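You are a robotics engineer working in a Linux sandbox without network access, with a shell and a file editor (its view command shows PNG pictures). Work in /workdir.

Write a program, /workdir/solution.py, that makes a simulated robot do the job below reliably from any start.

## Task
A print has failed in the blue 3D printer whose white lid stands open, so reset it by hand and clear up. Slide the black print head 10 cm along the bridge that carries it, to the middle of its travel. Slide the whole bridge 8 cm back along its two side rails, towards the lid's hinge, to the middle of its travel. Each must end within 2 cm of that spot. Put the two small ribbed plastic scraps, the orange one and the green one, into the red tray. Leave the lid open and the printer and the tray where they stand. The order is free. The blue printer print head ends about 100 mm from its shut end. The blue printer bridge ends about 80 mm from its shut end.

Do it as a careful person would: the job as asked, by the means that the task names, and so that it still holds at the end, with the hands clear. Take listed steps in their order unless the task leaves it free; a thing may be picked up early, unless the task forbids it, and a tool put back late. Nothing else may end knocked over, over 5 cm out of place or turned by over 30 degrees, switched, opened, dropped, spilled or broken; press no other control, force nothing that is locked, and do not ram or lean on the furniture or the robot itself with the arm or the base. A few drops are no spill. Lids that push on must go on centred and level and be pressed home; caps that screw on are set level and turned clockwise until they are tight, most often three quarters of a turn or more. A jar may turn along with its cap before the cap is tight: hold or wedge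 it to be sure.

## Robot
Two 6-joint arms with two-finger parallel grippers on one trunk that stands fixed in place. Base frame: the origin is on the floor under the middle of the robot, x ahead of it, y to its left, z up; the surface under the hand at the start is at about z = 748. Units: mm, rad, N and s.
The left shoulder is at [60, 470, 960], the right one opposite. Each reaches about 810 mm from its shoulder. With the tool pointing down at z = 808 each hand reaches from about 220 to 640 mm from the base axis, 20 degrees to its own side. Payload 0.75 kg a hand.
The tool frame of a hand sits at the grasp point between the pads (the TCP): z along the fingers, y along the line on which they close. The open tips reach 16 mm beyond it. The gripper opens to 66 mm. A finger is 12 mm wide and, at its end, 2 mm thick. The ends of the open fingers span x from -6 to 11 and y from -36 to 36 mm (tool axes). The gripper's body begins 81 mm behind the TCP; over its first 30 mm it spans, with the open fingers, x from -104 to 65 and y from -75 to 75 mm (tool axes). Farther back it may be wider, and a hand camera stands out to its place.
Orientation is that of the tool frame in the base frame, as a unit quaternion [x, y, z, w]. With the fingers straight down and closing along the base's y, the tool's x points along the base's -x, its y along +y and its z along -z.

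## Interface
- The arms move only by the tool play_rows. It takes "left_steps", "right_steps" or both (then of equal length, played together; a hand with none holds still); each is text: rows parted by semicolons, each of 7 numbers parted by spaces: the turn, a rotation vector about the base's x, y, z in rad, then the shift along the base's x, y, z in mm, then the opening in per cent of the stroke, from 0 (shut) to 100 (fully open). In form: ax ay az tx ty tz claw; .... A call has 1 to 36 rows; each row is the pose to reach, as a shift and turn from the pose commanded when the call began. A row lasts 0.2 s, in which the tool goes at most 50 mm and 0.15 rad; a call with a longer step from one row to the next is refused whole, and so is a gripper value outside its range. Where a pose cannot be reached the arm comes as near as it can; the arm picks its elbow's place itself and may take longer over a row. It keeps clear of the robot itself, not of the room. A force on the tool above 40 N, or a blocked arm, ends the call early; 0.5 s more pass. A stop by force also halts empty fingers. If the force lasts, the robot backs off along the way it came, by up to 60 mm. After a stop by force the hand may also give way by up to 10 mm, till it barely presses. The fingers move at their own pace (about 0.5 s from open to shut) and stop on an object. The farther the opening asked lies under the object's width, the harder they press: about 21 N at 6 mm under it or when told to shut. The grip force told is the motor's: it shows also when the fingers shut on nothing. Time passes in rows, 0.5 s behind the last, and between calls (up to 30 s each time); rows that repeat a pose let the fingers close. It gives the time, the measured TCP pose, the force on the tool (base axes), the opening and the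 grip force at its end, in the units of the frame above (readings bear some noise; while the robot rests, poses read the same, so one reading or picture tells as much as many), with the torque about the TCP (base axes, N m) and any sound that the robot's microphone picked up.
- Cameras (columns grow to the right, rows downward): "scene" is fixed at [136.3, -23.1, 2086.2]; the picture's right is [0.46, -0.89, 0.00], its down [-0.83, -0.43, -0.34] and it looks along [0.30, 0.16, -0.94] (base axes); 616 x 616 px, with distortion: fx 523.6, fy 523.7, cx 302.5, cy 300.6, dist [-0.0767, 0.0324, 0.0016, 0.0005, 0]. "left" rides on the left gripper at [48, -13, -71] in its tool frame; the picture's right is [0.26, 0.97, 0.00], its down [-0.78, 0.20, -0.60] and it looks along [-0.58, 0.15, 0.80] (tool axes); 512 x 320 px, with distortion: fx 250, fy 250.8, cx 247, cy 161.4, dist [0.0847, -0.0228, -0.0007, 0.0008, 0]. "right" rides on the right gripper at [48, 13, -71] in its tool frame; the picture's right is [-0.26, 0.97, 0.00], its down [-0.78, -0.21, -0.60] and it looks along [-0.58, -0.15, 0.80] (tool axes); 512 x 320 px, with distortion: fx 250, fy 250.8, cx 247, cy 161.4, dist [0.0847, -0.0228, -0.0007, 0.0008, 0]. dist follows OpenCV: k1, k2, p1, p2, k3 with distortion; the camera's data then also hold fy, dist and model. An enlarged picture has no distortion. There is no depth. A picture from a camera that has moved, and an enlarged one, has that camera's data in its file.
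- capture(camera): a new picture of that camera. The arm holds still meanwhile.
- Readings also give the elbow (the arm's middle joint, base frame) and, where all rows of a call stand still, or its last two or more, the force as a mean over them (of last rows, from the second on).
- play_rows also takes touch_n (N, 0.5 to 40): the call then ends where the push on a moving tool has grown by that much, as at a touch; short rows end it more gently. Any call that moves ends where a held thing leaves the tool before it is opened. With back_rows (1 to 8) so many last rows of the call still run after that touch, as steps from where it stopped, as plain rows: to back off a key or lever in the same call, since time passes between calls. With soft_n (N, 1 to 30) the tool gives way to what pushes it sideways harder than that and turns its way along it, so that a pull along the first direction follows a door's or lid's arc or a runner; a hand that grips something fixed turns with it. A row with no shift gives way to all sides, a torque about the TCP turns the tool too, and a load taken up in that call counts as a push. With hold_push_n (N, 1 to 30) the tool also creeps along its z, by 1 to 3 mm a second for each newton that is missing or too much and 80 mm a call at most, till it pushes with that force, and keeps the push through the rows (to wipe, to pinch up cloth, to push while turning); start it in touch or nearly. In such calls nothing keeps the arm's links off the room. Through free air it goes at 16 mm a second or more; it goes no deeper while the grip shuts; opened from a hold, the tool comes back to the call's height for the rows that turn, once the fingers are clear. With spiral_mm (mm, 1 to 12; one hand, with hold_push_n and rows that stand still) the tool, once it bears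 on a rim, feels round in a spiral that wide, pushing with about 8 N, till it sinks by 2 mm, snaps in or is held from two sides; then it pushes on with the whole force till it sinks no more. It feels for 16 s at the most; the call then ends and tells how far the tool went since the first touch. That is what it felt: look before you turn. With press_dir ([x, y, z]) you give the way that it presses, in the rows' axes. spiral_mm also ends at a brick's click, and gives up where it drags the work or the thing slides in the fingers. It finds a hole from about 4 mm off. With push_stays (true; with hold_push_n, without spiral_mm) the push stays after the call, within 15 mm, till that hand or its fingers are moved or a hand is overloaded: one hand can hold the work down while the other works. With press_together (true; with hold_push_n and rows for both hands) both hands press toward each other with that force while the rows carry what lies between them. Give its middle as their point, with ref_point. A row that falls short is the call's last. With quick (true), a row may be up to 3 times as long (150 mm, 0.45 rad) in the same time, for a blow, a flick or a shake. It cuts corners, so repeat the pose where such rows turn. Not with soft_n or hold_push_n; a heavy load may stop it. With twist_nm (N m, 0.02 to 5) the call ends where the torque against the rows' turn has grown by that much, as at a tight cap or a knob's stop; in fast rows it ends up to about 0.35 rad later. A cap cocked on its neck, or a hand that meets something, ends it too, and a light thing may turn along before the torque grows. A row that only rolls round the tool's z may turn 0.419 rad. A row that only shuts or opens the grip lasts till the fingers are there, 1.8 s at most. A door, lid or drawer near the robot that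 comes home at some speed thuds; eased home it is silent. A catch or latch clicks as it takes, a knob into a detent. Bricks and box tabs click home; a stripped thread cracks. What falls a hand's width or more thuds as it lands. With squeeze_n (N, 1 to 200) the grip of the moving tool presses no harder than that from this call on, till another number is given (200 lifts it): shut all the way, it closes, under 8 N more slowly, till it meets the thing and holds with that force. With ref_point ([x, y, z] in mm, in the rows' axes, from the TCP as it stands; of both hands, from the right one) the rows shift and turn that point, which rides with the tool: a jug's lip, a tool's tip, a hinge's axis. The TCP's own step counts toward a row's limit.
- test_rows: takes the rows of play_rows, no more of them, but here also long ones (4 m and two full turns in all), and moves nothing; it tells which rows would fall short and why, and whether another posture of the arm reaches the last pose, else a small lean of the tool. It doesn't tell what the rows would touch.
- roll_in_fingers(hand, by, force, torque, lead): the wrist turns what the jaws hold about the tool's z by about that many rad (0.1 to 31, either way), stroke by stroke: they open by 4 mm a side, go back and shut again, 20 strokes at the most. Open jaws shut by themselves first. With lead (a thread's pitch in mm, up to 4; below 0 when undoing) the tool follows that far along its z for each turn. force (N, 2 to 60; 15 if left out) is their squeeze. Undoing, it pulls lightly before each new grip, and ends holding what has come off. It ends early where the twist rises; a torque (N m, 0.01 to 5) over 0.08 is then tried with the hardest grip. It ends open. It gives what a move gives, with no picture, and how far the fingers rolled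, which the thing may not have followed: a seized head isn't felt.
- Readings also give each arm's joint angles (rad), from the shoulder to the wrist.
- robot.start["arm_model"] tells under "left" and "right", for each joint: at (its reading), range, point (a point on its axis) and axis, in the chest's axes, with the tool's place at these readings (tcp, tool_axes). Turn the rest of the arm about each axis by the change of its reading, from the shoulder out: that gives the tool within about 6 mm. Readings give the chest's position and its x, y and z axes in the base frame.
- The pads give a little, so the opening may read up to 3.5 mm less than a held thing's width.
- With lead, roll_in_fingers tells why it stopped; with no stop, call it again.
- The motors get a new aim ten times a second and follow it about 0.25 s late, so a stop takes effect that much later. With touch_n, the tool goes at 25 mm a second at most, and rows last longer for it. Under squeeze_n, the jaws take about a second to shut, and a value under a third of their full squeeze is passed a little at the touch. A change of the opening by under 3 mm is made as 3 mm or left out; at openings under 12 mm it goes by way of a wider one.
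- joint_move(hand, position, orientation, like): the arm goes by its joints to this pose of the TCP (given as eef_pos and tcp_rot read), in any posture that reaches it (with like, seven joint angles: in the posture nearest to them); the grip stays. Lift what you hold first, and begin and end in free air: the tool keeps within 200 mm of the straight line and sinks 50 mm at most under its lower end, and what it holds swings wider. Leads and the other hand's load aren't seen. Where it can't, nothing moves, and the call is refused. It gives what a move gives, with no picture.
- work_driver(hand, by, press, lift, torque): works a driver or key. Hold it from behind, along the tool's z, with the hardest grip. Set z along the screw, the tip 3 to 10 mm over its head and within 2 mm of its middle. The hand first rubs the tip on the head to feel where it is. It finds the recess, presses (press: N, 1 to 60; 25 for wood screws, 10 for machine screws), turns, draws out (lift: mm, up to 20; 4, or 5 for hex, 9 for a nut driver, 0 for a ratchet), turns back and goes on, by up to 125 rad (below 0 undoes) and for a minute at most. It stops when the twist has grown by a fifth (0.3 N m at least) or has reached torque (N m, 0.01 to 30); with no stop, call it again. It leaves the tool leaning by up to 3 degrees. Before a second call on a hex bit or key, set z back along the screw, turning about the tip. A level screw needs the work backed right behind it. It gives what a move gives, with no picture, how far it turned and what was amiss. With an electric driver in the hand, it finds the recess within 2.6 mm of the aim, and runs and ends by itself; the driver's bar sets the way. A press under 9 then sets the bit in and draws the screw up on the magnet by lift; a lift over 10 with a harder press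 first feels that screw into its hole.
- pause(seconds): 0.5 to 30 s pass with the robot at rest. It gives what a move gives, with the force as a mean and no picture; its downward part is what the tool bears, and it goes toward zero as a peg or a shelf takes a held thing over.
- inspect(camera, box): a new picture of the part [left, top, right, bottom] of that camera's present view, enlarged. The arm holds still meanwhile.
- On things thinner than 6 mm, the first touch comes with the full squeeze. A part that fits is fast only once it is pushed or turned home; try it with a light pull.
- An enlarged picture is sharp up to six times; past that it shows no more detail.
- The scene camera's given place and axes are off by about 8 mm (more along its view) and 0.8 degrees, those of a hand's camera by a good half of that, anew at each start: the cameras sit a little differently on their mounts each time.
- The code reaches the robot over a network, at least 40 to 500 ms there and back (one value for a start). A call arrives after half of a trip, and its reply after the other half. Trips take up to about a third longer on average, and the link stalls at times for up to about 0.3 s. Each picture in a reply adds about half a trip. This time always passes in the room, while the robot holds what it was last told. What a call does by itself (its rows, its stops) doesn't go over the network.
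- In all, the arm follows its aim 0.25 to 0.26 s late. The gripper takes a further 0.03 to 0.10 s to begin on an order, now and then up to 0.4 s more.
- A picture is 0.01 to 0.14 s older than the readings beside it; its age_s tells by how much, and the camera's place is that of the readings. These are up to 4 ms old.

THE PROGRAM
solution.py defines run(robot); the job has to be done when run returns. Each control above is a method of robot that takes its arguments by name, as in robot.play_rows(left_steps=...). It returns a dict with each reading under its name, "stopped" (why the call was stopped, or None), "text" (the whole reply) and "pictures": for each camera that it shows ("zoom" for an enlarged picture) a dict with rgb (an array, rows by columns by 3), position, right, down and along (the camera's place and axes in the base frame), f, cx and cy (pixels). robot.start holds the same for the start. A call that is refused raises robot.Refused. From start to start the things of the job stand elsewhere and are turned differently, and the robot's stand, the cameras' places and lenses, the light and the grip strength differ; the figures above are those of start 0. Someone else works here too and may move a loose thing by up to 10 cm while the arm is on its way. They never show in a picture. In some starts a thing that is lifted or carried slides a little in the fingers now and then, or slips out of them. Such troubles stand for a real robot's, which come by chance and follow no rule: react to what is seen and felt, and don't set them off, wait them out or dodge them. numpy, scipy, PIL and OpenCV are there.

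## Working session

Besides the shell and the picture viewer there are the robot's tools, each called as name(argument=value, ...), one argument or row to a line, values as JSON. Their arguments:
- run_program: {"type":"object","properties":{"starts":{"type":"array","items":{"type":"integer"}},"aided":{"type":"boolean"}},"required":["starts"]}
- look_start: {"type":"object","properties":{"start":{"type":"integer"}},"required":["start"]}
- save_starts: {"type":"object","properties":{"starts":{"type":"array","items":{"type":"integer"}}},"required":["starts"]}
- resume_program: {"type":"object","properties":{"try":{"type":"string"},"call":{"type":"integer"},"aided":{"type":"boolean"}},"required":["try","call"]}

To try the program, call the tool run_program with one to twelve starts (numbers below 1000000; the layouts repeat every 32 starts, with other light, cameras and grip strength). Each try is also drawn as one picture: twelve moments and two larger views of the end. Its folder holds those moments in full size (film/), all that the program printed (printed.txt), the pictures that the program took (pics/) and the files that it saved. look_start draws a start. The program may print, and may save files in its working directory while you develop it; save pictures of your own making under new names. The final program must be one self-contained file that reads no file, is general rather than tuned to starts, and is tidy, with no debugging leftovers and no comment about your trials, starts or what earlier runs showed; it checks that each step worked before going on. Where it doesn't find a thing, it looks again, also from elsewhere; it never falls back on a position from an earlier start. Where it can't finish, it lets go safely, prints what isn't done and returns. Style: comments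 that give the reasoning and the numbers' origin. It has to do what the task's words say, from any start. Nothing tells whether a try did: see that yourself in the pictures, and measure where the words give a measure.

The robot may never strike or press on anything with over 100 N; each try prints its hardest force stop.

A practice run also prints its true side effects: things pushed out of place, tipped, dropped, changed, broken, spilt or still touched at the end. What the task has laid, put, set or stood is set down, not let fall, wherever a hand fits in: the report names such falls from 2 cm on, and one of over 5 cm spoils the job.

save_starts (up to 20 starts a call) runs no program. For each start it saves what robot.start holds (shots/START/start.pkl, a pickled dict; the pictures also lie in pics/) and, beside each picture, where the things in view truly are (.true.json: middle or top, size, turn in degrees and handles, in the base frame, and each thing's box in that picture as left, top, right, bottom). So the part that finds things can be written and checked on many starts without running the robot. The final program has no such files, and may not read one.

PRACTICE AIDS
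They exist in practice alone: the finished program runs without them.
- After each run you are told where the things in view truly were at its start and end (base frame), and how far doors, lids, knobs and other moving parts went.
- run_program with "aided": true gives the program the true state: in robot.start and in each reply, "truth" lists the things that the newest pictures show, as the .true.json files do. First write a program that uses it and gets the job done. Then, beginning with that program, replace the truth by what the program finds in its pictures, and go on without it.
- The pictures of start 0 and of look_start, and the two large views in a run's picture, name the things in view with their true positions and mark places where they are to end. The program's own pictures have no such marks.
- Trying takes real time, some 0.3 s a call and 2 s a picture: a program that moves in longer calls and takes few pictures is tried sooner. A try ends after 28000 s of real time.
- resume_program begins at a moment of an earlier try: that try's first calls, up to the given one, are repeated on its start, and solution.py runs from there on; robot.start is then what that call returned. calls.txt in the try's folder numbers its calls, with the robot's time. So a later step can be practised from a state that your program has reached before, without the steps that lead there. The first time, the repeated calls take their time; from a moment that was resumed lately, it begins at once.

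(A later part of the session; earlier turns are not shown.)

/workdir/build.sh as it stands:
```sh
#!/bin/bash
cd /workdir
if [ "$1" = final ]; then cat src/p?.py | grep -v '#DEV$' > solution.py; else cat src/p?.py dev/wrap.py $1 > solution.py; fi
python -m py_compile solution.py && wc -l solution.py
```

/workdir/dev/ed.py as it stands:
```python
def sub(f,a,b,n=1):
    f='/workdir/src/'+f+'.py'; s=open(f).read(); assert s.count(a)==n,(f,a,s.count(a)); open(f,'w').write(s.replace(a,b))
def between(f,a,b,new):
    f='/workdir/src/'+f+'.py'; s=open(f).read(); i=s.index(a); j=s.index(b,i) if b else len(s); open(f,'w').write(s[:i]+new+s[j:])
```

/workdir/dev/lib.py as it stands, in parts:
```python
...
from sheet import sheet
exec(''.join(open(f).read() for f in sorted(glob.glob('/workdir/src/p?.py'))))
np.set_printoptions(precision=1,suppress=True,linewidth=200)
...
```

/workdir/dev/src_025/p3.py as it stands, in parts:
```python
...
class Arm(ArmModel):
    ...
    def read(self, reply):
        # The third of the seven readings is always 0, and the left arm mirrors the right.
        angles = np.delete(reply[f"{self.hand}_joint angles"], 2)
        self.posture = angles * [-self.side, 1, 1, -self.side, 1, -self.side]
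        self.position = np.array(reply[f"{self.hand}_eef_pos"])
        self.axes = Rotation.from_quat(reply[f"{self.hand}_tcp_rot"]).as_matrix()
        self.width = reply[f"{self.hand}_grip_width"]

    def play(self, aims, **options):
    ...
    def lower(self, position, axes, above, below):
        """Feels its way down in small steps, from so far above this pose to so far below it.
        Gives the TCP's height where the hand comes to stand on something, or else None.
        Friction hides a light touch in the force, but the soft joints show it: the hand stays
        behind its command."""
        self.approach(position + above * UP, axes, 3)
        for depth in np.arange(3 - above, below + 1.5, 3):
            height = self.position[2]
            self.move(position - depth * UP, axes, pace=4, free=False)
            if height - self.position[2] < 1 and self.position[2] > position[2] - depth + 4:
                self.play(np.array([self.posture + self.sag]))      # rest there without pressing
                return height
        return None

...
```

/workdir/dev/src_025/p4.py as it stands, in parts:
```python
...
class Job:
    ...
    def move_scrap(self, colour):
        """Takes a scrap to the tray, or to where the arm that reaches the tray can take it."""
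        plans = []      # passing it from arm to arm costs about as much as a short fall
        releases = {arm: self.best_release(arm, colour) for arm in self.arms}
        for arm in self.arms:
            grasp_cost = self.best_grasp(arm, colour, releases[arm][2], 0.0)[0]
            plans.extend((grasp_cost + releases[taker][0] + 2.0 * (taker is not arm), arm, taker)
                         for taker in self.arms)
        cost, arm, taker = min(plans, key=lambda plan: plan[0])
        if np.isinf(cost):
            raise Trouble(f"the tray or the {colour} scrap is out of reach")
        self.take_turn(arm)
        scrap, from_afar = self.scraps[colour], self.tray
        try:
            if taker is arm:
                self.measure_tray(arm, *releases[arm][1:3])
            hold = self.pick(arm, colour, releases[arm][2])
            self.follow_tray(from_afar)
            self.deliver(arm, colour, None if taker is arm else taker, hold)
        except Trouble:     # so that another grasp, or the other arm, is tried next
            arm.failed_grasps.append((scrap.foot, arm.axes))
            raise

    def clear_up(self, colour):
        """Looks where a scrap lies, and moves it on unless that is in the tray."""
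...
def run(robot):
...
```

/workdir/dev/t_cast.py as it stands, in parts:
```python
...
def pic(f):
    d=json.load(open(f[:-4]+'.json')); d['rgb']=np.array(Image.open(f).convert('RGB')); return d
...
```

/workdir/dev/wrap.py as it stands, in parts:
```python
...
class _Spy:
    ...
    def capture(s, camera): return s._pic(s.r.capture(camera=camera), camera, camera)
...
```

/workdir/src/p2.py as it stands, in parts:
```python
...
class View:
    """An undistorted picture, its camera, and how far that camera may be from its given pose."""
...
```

View /workdir/view/a.png

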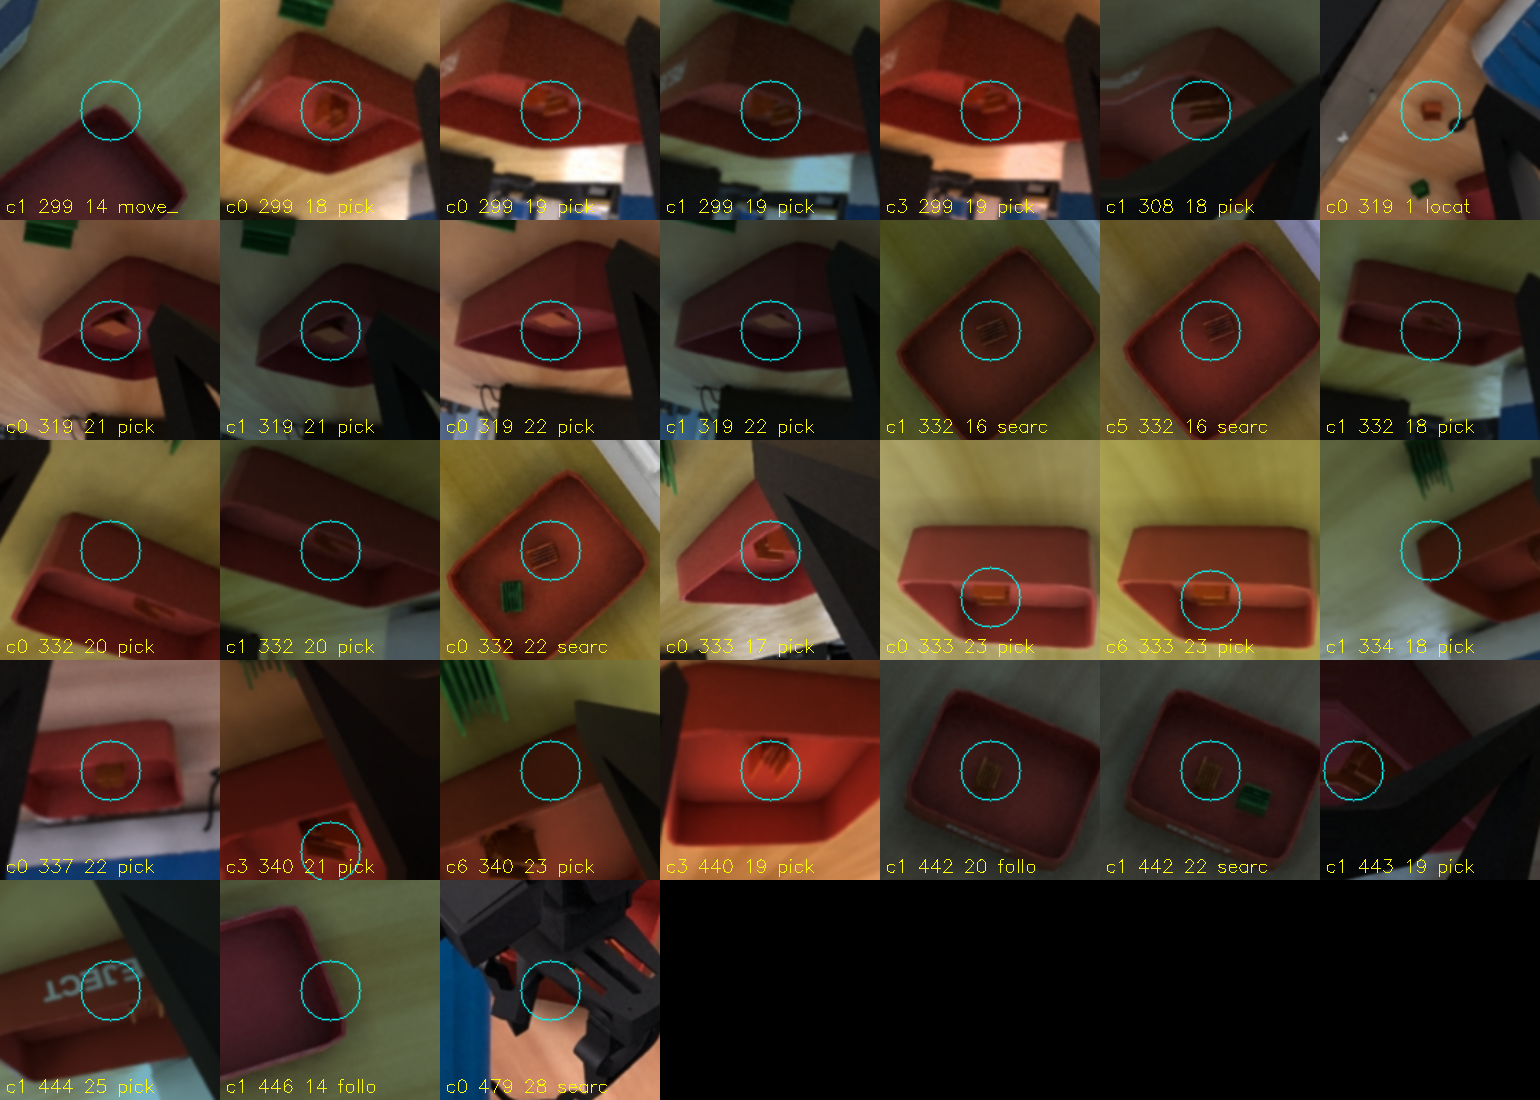

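```bash
cd /workdir/dev && sed -i "s|^exec(''.join(open(f).read() for f in sorted(glob.glob('/workdir/src/p?.py'))))|exec(''.join(l for f in sorted(glob.glob('/workdir/src/p?.py')) for l in open(f) if not l.rstrip().endswith('#DEV')))|" lib.py && cat > t_cast5.py <<'E'
from t_cast import *
def one(run):
    out=[]
    fs=sorted(glob.glob(f'{run}/pics/*_left.png'))[1:3]+sorted(glob.glob(f'{run}/pics/000_scene.png'))
    for f in fs[1:]:
        cam=f.split('_')[-1][:-4]; v=View(pic(f)); m=v.clear&(v.redness+v.yellowness<-0.7)&(v.rgb[...,2]>50)
        m=cv2.erode(np.uint8(m),np.ones((3,3)))>0
        if m.sum()>500: out.append((int(run.split('start')[-1]),cam,float(np.median(v.redness[m])),float(np.median(v.yellowness[m])),float(np.median(v.rgb[m,2]))))
    return out
if __name__=='__main__':
    runs={int(r.split('start')[1]):r for r in sorted(glob.glob('/workdir/runs/*_start*')) if r.split('start')[1].isdigit()}
    R=sum(Pool(2).map(one,runs.values()),[]); pickle.dump(R,open('blues.pkl','wb'))
    for cam in('scene','left'):
        X=np.array([r[2:] for r in R if r[1]==cam]); print(cam,len(X),[np.percentile(X[:,i],[0,2,10,50,90,98,100]).round(2).tolist() for i in range(3)],X.std(0).round(3).tolist())
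    S=sorted(R,key=lambda r:r[3]); print([(r[0],r[1],round(r[2],2),round(r[3],2)) for r in S[-10:]])
E
python t_cast5.py; grep -n "def find_head" -A28 ../src/p2.py | head -12
```

```text
scene 104 [[-1.65, -1.19, -1.05, -0.86, -0.7, -0.66, -0.61], [-0.64, -0.63, -0.59, -0.51, -0.43, -0.37, -0.34], [78.89, 81.63, 88.18, 105.05, 131.46, 145.32, 170.2]] [0.151, 0.061, 17.468]
left 105 [[-1.43, -1.3, -1.23, -1.01, -0.85, -0.78, -0.75], [-0.72, -0.68, -0.64, -0.54, -0.42, -0.39, -0.36], [74.91, 80.13, 86.57, 101.59, 122.72, 130.75, 152.47]] [0.141, 0.079, 14.038]
[(251, 'left', -1.15, -0.4), (431, 'left', -1.05, -0.4), (447, 'left', -1.2, -0.39), (249, 'left', -1.01, -0.39), (317, 'left', -1.05, -0.38), (420, 'scene', -0.86, -0.38), (4, 'scene', -0.81, -0.37), (444, 'scene', -0.84, -0.36), (31, 'left', -1.02, -0.36), (241, 'scene', -0.75, -0.34)]
206:def find_head(view, printer, expected, least_fit):
207-    """The print head's middle in the printer's frame, or None: where its body is black, the
208-    space beside it is not, and the bridge's white tube runs behind it."""
209-    # Black parts have less red than 0.8 of the housing's blue, the tube has more. Widening the
210-    # bright parts keeps the striped grille behind the head from counting as black.
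211-    bright = np.clip((view.rgb[..., 0] / np.median(view.rgb[view.blue, 2]) - 0.8) / 0.45, 0, 1)
212-    colourless = ~view.blue & (view.yellowness < 0.4)
213-    white, black = colourless * bright, colourless * (1 - cv2.dilate(bright, np.ones((3, 3))))
214-    spots = grid(range(-61, 146, 2), range(-75, 104, 2), [0])   # the travel of both slides
215-
216-    def share(image, points, along=1):
217-        pixels = view.project(printer.to_base((spots * [along, 1, 1])[:, None] + points))
```

```bash
cd /workdir && python - <<'E'
import sys; sys.path.insert(0,'dev')
from ed import *
sub('p4','''            arm.failed_grasps.append((scrap.foot, arm.axes))
            raise
''','''            arm.failed_grasps.append((scrap.foot, arm.axes))
            raise
        taker.failed_grasps.clear()     # they tell nothing about the scrap's new place
''')
E
./build.sh
```

```text
1364 solution.py
```

run_program(
  starts=[515,516,513],
  aided=true,
)

```text
start 515: the program ran to its end; ended at 185 s after 133 calls; force stops 0; side effects: none; picture: runs/026_start515/film.png
truly, at the start (base frame, mm): blue printer print head middle [658.0, 269.0, 1082.0], slid to 0.0 (shut 0.0, open 200.0); blue printer bridge middle [529.0, 271.0, 1088.0], slid to 160.0 (shut 0.0, open 165.0); support scrap middle [289.0, -296.0, 764.0], turned 93.0 degrees; reject tray middle [612.0, -168.0, 777.0], turned 95.0 degrees; support scrap middle [494.0, -258.0, 764.0], turned -96.0 degrees; blue printer door middle [509.0, 347.0, 992.0], turned to 0.0 degrees (shut 0.0, open 110.0); blue printer power switch middle [392.0, 353.0, 864.0], turned to -12.0 degrees (shut -12.0, open 12.0); filament spool middle [361.0, 191.0, 903.0], turned -93.0 degrees; blue printer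 lift frame middle [561.0, 115.0, 1085.0], slid to 0.4 (shut 0.0, open 144.0)
truly, at the end (base frame, mm): blue printer print head middle [564.0, 193.0, 1081.0], slid to 91.2 (shut 0.0, open 200.0); blue printer bridge middle [526.0, 190.0, 1087.0], slid to 79.1 (shut 0.0, open 165.0); support scrap middle [603.0, -197.0, 768.0], turned 100.0 degrees; reject tray middle [614.0, -167.0, 777.0], turned 95.0 degrees; support scrap middle [630.0, -142.0, 768.0], turned -40.0 degrees; filament spool middle [361.0, 191.0, 903.0], turned -93.0 degrees; blue printer door middle [509.0, 347.0, 992.0], turned to 0.0 degrees (shut 0.0, open 110.0)
truly, parts that move: blue printer print head slides from 0 (shut) to 200 (open) mm: 0 at the start, 0 to 91.2 on the way, 91.2 at the end; blue printer bridge slides from 0 (shut) to 165 (open) mm: 160 at the start, 79.1 to 160 on the way, 79.1 at the end; blue printer door turns from 0 (shut) to 110 (open) degrees: 0 at the start, 0 to 0 on the way, 0 at the end; blue printer power switch turns from -12 (shut) to 12 (open) degrees: -12 at the start, -12 to -12 on the way, -12 at the end; blue printer lift frame slides from 0 (shut) to 144 (open) mm: 0.4 at the start, 0.4 to 1.5 on the way, 1.5 at the end; blue printer lid turns from 0 (shut) to 100 (open) degrees: 100 at the start, 100 to 100 on the way, 100 at the end

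start 516: the program ran to its end; ended at 186 s after 126 calls; force stops 0; side effects: none; picture: runs/026_start516/film.png
truly, at the start (base frame, mm): blue printer print head middle [682.0, 594.0, 1082.0], slid to 0.0 (shut 0.0, open 200.0); blue printer bridge middle [553.0, 582.0, 1088.0], slid to 160.0 (shut 0.0, open 165.0); support scrap middle [367.0, 64.0, 764.0], turned 53.0 degrees; reject tray middle [650.0, 107.0, 776.0], turned 106.0 degrees; support scrap middle [464.0, 72.0, 764.0], turned -82.0 degrees; blue printer power switch middle [408.0, 650.0, 864.0], turned to -12.0 degrees (shut -12.0, open 12.0); blue printer door middle [526.0, 655.0, 991.0], turned to 0.0 degrees (shut 0.0, open 110.0)
truly, at the end (base frame, mm): blue printer print head middle [587.0, 512.0, 1080.0], slid to 99.2 (shut 0.0, open 200.0); blue printer bridge middle [558.0, 506.0, 1086.0], slid to 84.3 (shut 0.0, open 165.0); support scrap middle [605.0, 123.0, 768.0], turned 6.0 degrees; reject tray middle [650.0, 107.0, 776.0], turned 106.0 degrees; support scrap middle [668.0, 108.0, 768.0], turned -29.0 degrees; filament spool middle [395.0, 485.0, 902.0], turned -87.0 degrees
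truly, parts that move: blue printer print head slides from 0 (shut) to 200 (open) mm: 0 at the start, 0 to 99.2 on the way, 99.2 at the end; blue printer bridge slides from 0 (shut) to 165 (open) mm: 160 at the start, 80.4 to 160.3 on the way, 84.3 at the end; blue printer power switch turns from -12 (shut) to 12 (open) degrees: -12 at the start, -12 to -12 on the way, -12 at the end; blue printer door turns from 0 (shut) to 110 (open) degrees: 0 at the start, 0 to 0 on the way, 0 at the end; blue printer lid turns from 0 (shut) to 100 (open) degrees: 100 at the start, 100 to 100 on the way, 100 at the end; blue printer lift frame slides from 0 (shut) to 144 (open) mm: 0.4 at the start, 0.4 to 2 on the way, 2 at the end

start 513: the program ran to its end; ended at 222 s after 140 calls; force stops 0; side effects: none; picture: runs/026_start513/film.png
truly, at the start (base frame, mm): blue printer print head middle [664.0, 295.0, 1084.0], slid to 0.0 (shut 0.0, open 200.0); blue printer bridge middle [535.0, 281.0, 1090.0], slid to 160.0 (shut 0.0, open 165.0); support scrap middle [399.0, -270.0, 766.0], turned -11.0 degrees; reject tray middle [625.0, -221.0, 778.0], turned 161.0 degrees; support scrap middle [349.0, -213.0, 766.0], turned 161.0 degrees; blue printer door middle [507.0, 355.0, 993.0], turned to 0.0 degrees (shut 0.0, open 110.0); blue printer power switch middle [389.0, 348.0, 866.0], turned to -12.0 degrees (shut -12.0, open 12.0); blue printer level button middle [534.0, 355.0, 868.0], slid to -0.0 (shut 0.0, open 3.0); filament spool middle [378.0, 183.0, 904.0], turned -86.0 degrees; blue printer load button middle [576.0, 358.0, 868.0], slid to -0.0 (shut 0.0, open 3.0); blue printer lift frame middle [585.0, 131.0, 1087.0], slid to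 0.4 (shut 0.0, open 144.0)
truly, at the end (base frame, mm): blue printer print head middle [566.0, 214.0, 1082.0], slid to 103.3 (shut 0.0, open 200.0); blue printer bridge middle [541.0, 208.0, 1088.0], slid to 86.0 (shut 0.0, open 165.0); support scrap middle [611.0, -206.0, 770.0], turned 52.0 degrees; reject tray middle [627.0, -220.0, 778.0], turned 160.0 degrees; support scrap middle [675.0, -235.0, 770.0], turned 170.0 degrees; filament spool middle [378.0, 183.0, 904.0], turned -86.0 degrees; blue printer door middle [507.0, 355.0, 993.0], turned to 0.0 degrees (shut 0.0, open 110.0)
truly, parts that move: blue printer print head slides from 0 (shut) to 200 (open) mm: 0 at the start, 0 to 103.3 on the way, 103.3 at the end; blue printer bridge slides from 0 (shut) to 165 (open) mm: 160 at the start, 80.6 to 160.4 on the way, 86 at the end; blue printer door turns from 0 (shut) to 110 (open) degrees: 0 at the start, 0 to 0 on the way, 0 at the end; blue printer power switch turns from -12 (shut) to 12 (open) degrees: -12 at the start, -12 to -12 on the way, -12 at the end; blue printer level button slides from 0 (shut) to 3 (open) mm: -0 at the start, -0 to -0 on the way, -0 at the end; blue printer load button slides from 0 (shut) to 3 (open) mm: -0 at the start, -0 to -0 on the way, -0 at the end; blue printer lift frame slides from 0 (shut) to 144 (open) mm: 0.4 at the start, 0.4 to 2.1 on the way, 2.1 at the end; blue printer lid turns from 0 (shut) to 100 (open) degrees: 100 at the start, 100 to 100 on the way, 100 at the end
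```

```bash
cd /workdir && cat > solution.py <<'E'
def run(robot):
    s = robot.start
    print({k: v for k, v in s.items() if k.startswith('right') or k == 'stopped'})
    robot.capture(camera='right')
    robot.capture(camera='scene')
E
```

```text
(no output)
```

resume_program(
  try="025_start515",
  call=85,
)

```text
start 515: the program ran to its end; ended at 124 s after 2 calls; force stops 1, the hardest at 40 N; side effects: none; picture: runs/027_start515/film.png
truly, at the start (base frame, mm): blue printer print head middle [658.0, 269.0, 1082.0], slid to 0.0 (shut 0.0, open 200.0); blue printer bridge middle [529.0, 271.0, 1088.0], slid to 160.0 (shut 0.0, open 165.0); support scrap middle [289.0, -296.0, 764.0], turned 93.0 degrees; reject tray middle [612.0, -168.0, 777.0], turned 95.0 degrees; support scrap middle [494.0, -258.0, 764.0], turned -96.0 degrees; blue printer door middle [509.0, 347.0, 992.0], turned to 0.0 degrees (shut 0.0, open 110.0); blue printer power switch middle [392.0, 353.0, 864.0], turned to -12.0 degrees (shut -12.0, open 12.0); filament spool middle [361.0, 191.0, 903.0], turned -93.0 degrees; blue printer lift frame middle [561.0, 115.0, 1085.0], slid to 0.4 (shut 0.0, open 144.0)
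truly, at the end (base frame, mm): blue printer print head middle [555.0, 192.0, 1081.0], slid to 99.8 (shut 0.0, open 200.0); blue printer bridge middle [525.0, 188.0, 1087.0], slid to 77.7 (shut 0.0, open 165.0); support scrap middle [289.0, -296.0, 764.0], turned 93.0 degrees; reject tray middle [612.0, -168.0, 777.0], turned 95.0 degrees; support scrap middle [494.0, -258.0, 764.0], turned -96.0 degrees; printer mains cord middle [395.0, -27.0, 775.0]; filament spool middle [361.0, 191.0, 903.0], turned -93.0 degrees; blue printer power switch middle [392.0, 353.0, 864.0], turned to -12.0 degrees (shut -12.0, open 12.0); blue printer door middle [509.0, 347.0, 992.0], turned to 0.0 degrees (shut 0.0, open 110.0)
truly, parts that move: blue printer print head slides from 0 (shut) to 200 (open) mm: 0 at the start, 0 to 101.7 on the way, 99.8 at the end; blue printer bridge slides from 0 (shut) to 165 (open) mm: 160 at the start, 77.7 to 160 on the way, 77.7 at the end; blue printer door turns from 0 (shut) to 110 (open) degrees: 0 at the start, 0 to 0 on the way, 0 at the end; blue printer power switch turns from -12 (shut) to 12 (open) degrees: -12 at the start, -12 to -12 on the way, -12 at the end; blue printer lift frame slides from 0 (shut) to 144 (open) mm: 0.4 at the start, 0.4 to 1.5 on the way, 1.5 at the end; blue printer lid turns from 0 (shut) to 100 (open) degrees: 100 at the start, 100 to 100 on the way, 100 at the end
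{'stopped': None, 'right_eef_pos': [289.3, -302.2, 775.0], 'right_tcp_rot': [-0.696, 0.718, 0.005, 0.006], 'right_force': [2.6, 0.8, 29.0], 'right_ft_torque': [-0.5, 1.36, 0.01], 'right_grip_width': 66.1, 'right_grip_force': 0.0, 'right_joint angles': [0.625, 0.255, 0.0, 2.368, 0.023, 0.51, -0.934], 'right_elbow': [168.2, -392.1, 1234.9], "right joints allow a turn about the tool's z of": [4.014, -2.094]}
```

resume_program(
  try="025_start515",
  call=86,
)

```text
start 515: the program ran to its end; ended at 126 s after 2 calls; force stops 1, the hardest at 50 N; side effects: none; picture: runs/028_start515/film.png
truly, at the start (base frame, mm): blue printer print head middle [658.0, 269.0, 1082.0], slid to 0.0 (shut 0.0, open 200.0); blue printer bridge middle [529.0, 271.0, 1088.0], slid to 160.0 (shut 0.0, open 165.0); support scrap middle [289.0, -296.0, 764.0], turned 93.0 degrees; reject tray middle [612.0, -168.0, 777.0], turned 95.0 degrees; support scrap middle [494.0, -258.0, 764.0], turned -96.0 degrees; blue printer door middle [509.0, 347.0, 992.0], turned to 0.0 degrees (shut 0.0, open 110.0); blue printer power switch middle [392.0, 353.0, 864.0], turned to -12.0 degrees (shut -12.0, open 12.0); filament spool middle [361.0, 191.0, 903.0], turned -93.0 degrees; blue printer lift frame middle [561.0, 115.0, 1085.0], slid to 0.4 (shut 0.0, open 144.0)
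truly, at the end (base frame, mm): blue printer print head middle [555.0, 192.0, 1081.0], slid to 99.8 (shut 0.0, open 200.0); blue printer bridge middle [525.0, 188.0, 1087.0], slid to 77.7 (shut 0.0, open 165.0); support scrap middle [289.0, -296.0, 764.0], turned 93.0 degrees; reject tray middle [612.0, -168.0, 777.0], turned 95.0 degrees; support scrap middle [494.0, -258.0, 764.0], turned -96.0 degrees; printer mains cord middle [395.0, -27.0, 775.0]; filament spool middle [361.0, 191.0, 903.0], turned -93.0 degrees; blue printer power switch middle [392.0, 353.0, 864.0], turned to -12.0 degrees (shut -12.0, open 12.0); blue printer door middle [509.0, 347.0, 992.0], turned to 0.0 degrees (shut 0.0, open 110.0)
truly, parts that move: blue printer print head slides from 0 (shut) to 200 (open) mm: 0 at the start, 0 to 99.8 on the way, 99.8 at the end; blue printer bridge slides from 0 (shut) to 165 (open) mm: 160 at the start, 77.7 to 160 on the way, 77.7 at the end; blue printer door turns from 0 (shut) to 110 (open) degrees: 0 at the start, 0 to 0 on the way, 0 at the end; blue printer power switch turns from -12 (shut) to 12 (open) degrees: -12 at the start, -12 to -12 on the way, -12 at the end; blue printer lift frame slides from 0 (shut) to 144 (open) mm: 0.4 at the start, 0.4 to 0.4 on the way, 0.4 at the end
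{'stopped': 'stopped in row 3 (right hand): the force on the tool passed its limit at 50 N (the readings are from after the stop); the commanded pose is now the measured one', 'right_eef_pos': [289.1, -302.0, 774.9], 'right_tcp_rot': [-0.695, 0.719, 0.006, 0.006], 'right_force': [-2.0, -0.6, 2.6], 'right_ft_torque': [0.13, -0.03, 0.06], 'right_grip_width': 66.1, 'right_grip_force': 0.0, 'right_joint angles': [0.625, 0.255, 0.0, 2.368, 0.024, 0.508, -0.935], 'right_elbow': [168.2, -392.1, 1234.9], "right joints allow a turn about the tool's z of": [4.014, -2.094]}
```

```bash
cd /workdir && ./build.sh && cat > dev/t_lower.py <<'E'
import re,glob,sys,numpy as np
S=[]
for f in sorted(glob.glob('/workdir/runs/0[12]*/printed.txt')):
    if int(f.split('/')[-2][:3])<19: continue
    seq=[];prev=None
    for l in open(f):
        m=re.match(r'\s+#(\d+) (\w) (\S+)\s+to \[(.*?)\] err \[(.*?)\].* F \[(.*?)\] w (\S+) bend (\S+)',l)
        if not m: continue
        v=lambda s:np.array(s.split(),float); e=(v(m[4])[2]+v(m[5])[2],v(m[5])[2],v(m[6])[2],np.linalg.norm(v(m[6])),float(m[8]),float(m[7]))
        if m[3]=='lower':
            if not seq: seq=[prev]
            seq.append(e)
        elif seq: S.append((f.split('/')[-2],np.array(seq))); seq=[]
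        prev=e
free=[];n=0
for d,q in S:
    dz=-np.diff(q[:,0]); 
    for i in range(len(dz)):
        later=q[i+1,0]-q[-1,0]
        if later>2.5: free.append((q[i+1,2],q[i+1,2]-q[i,2],dz[i],later,q[0,4]))
free=np.array(free); print(len(S),'descents; still free: Fz',np.percentile(free[:,0],[50,90,99,100]),'stuck&free',np.percentile(free[free[:,2]<1.4,0],[50,90,99,100]),(free[:,2]<1.4).sum())
print(free[np.argsort(-free[:,0])[:12]].round(1))
last=np.array([q[-1] for d,q in S]); print('final Fz',np.percentile(last[:,2],[10,50,90,99,100]))
for d,q in sorted(S,key=lambda s:-s[1][-1,2])[:10]: print(d,'bend',q[0,4],'w',q[0,5],'dz',(-np.diff(q[:,0])).round(1).tolist()[-4:],'lag',q[-4:,1].tolist(),'Fz',q[-4:,2].tolist())
E
python dev/t_lower.py
```

```text
1364 solution.py
198 descents; still free: Fz [ 5. 10. 11. 12.] stuck&free [ 4.    7.   10.48 11.  ] 53
[[12.   1.   2.6  5.8  1.3]
 [12.   1.   3.5  9.2  1. ]
 [12.   1.   4.4 19.9  1. ]
 [12.   1.   5.3 18.5  1. ]
 [11.   0.   2.5 12.7  1. ]
 [11.  -2.   2.3 24.3  1. ]
 [11.  -1.   1.5  4.3  1.3]
 [11.   2.   2.6  5.   1.4]
 [11.  -1.   2.9  6.3  1. ]
 [11.   1.   5.9 19.6  1.4]
 [11.   1.   2.5 10.2  1.3]
 [11.  -1.   2.3  8.4  1.3]]
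final Fz [ 5.  11.  21.3 32.  32. ]
023_start437 bend 2.07 w 65.9 dz [2.9, 2.4, 0.2, 0.2] lag [-0.8, -0.2, 2.6, 5.4] Fz [5.0, 9.0, 17.0, 32.0]
024_start441 bend 1.39 w 0.0 dz [3.1, 1.0, -0.1, 0.1] lag [-2.1, -0.1, 3.0, 5.9] Fz [4.0, 19.0, 23.0, 32.0]
026_start515 bend 2.17 w 66.1 dz [2.5, 2.6, -0.0, -0.0] lag [-1.0, -0.6, 2.4, 5.4] Fz [7.0, 10.0, 20.0, 32.0]
024_start469 bend 2.21 w 66.1 dz [3.5, 2.5, 0.4, 0.1] lag [-1.5, -1.0, 1.6, 4.5] Fz [6.0, 6.0, 20.0, 31.0]
024_start446 bend 1.52 w 0.0 dz [2.7, 3.0, -0.0, -0.0] lag [-1.0, -1.0, 2.0, 5.0] Fz [9.0, 12.0, 20.0, 30.0]
024_start443 bend 1.31 w 0.0 dz [4.7, 1.5, 0.1, 0.2] lag [-0.8, 0.7, 3.6, 6.4] Fz [9.0, 10.0, 10.0, 29.0]
020_start334 bend 1.45 w 0.0 dz [2.4, 3.1, -0.0, 0.3] lag [-0.3, -0.4, 2.6, 5.3] Fz [10.0, 10.0, 15.0, 25.0]
020_start319 bend 1.37 w 0.0 dz [3.6, 2.2, 1.9, 0.2] lag [1.1, 1.9, 3.0, 5.8] Fz [9.0, 10.0, 11.0, 24.0]
024_start447 bend 1.35 w 0.0 dz [3.4, 1.4, -0.0, -0.1] lag [-1.3, 0.3, 3.3, 6.4] Fz [7.0, 11.0, 16.0, 24.0]
026_start513 bend 1.84 w 66.0 dz [2.7, 1.6, 0.2, 0.1] lag [-0.4, 1.0, 3.8, 6.7] Fz [2.0, 9.0, 15.0, 24.0]
```

```bash
cd /workdir && python - <<'E'
import sys; sys.path.insert(0,'dev')
from ed import *
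sub('p3','''        self.width = reply[f"{self.hand}_grip_width"]
''','''        self.width, self.force = reply[f"{self.hand}_grip_width"], reply[f"{self.hand}_force"]
''')
sub('p3','''        Friction hides a light touch in the force, but the soft joints show it: the hand stays
        behind its command."""''','''        A stretched arm is soft, and shows a touch by staying behind its command. A folded one
        is stiff, and shows it by a force well over the 12 N that friction makes in free air."""''')
sub('p3','''            if height - self.position[2] < 1 and self.position[2] > position[2] - depth + 4:
''','''            lag = self.position[2] - (position[2] - depth)
            if height - self.position[2] < 1 and (lag > 4 or self.force[2] > 18):
''')
E
./build.sh final && awk 'length>100' solution.py; grep -n "def table_colours" -A22 solution.py; grep -n "def lower" -A16 solution.py
```

```text
1312 solution.py
398:def table_colours(view, printer):
399-    """Masks of the table behind the printer: where it can be seen, is red or orange, is green."""
400-    rows, columns = np.indices(view.clear.shape)
401-    spots = printer.to_local(view.on_level(np.stack([columns, rows], -1), printer.foot[2] + 15))
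402-    seen = view.clear & (length(spots[..., :2] - [50, -450]) < 520)     # all that an arm reaches
403-    for corners in (PRINTER.corners * [1, 1, 1.2] - 72 * UP, LID_CORNERS):
404-        seen &= ~view.cover(printer.to_base(corners), 2)
405-    # Each camera has its own exposure and colour cast, so all is judged against the wood: the
406-    # reddest large surface, leaving out the tray and the robot's black arms.
407-    light = view.rgb.max(-1)
408-    wood = seen & (spots[..., 0] > -220) & (light > 50)
409-    wood &= view.redness - view.yellowness / 2 < 0.55
410-    if not wood.any():
411-        return wood, wood, wood
412-    # The tray and the orange scrap are redder by at least 0.45 and 0.35, the green one is less
413-    # red by about 0.9. Shadows keep over a third of the light; what is darker hides the table.
414-    redder = view.redness - np.percentile(view.redness[wood], 65)
415-    red, green = redder > 0.27, (redder < -0.42) & (view.yellowness > 0.1)
416-    seen &= red | green | (light > np.median(light[wood]) / 3)
417-    return seen, red & seen, green & seen
418-
419-
420-def blobs(mask):
788:    def lower(self, position, axes, above, below):
789-        """Feels its way down in small steps, from so far above this pose to so far below it.
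790-        Gives the TCP's height where the hand comes to stand on something, or else None.
791-        A stretched arm is soft, and shows a touch by staying behind its command. A folded one
792-        is stiff, and shows it by a force well over the 12 N that friction makes in free air."""
793-        self.approach(position + above * UP, axes, 3)
794-        for depth in np.arange(3 - above, below + 1.5, 3):
795-            height = self.position[2]
796-            self.move(position - depth * UP, axes, pace=4, free=False)
797-            lag = self.position[2] - (position[2] - depth)
798-            if height - self.position[2] < 1 and (lag > 4 or self.force[2] > 18):
799-                self.play(np.array([self.posture + self.sag]))      # rest there without pressing
800-                return height
801-        return None
802-
803-    def withdraw(self, height=50.0):
804-        """Lifts the hand without stretching the arm any farther."""
```

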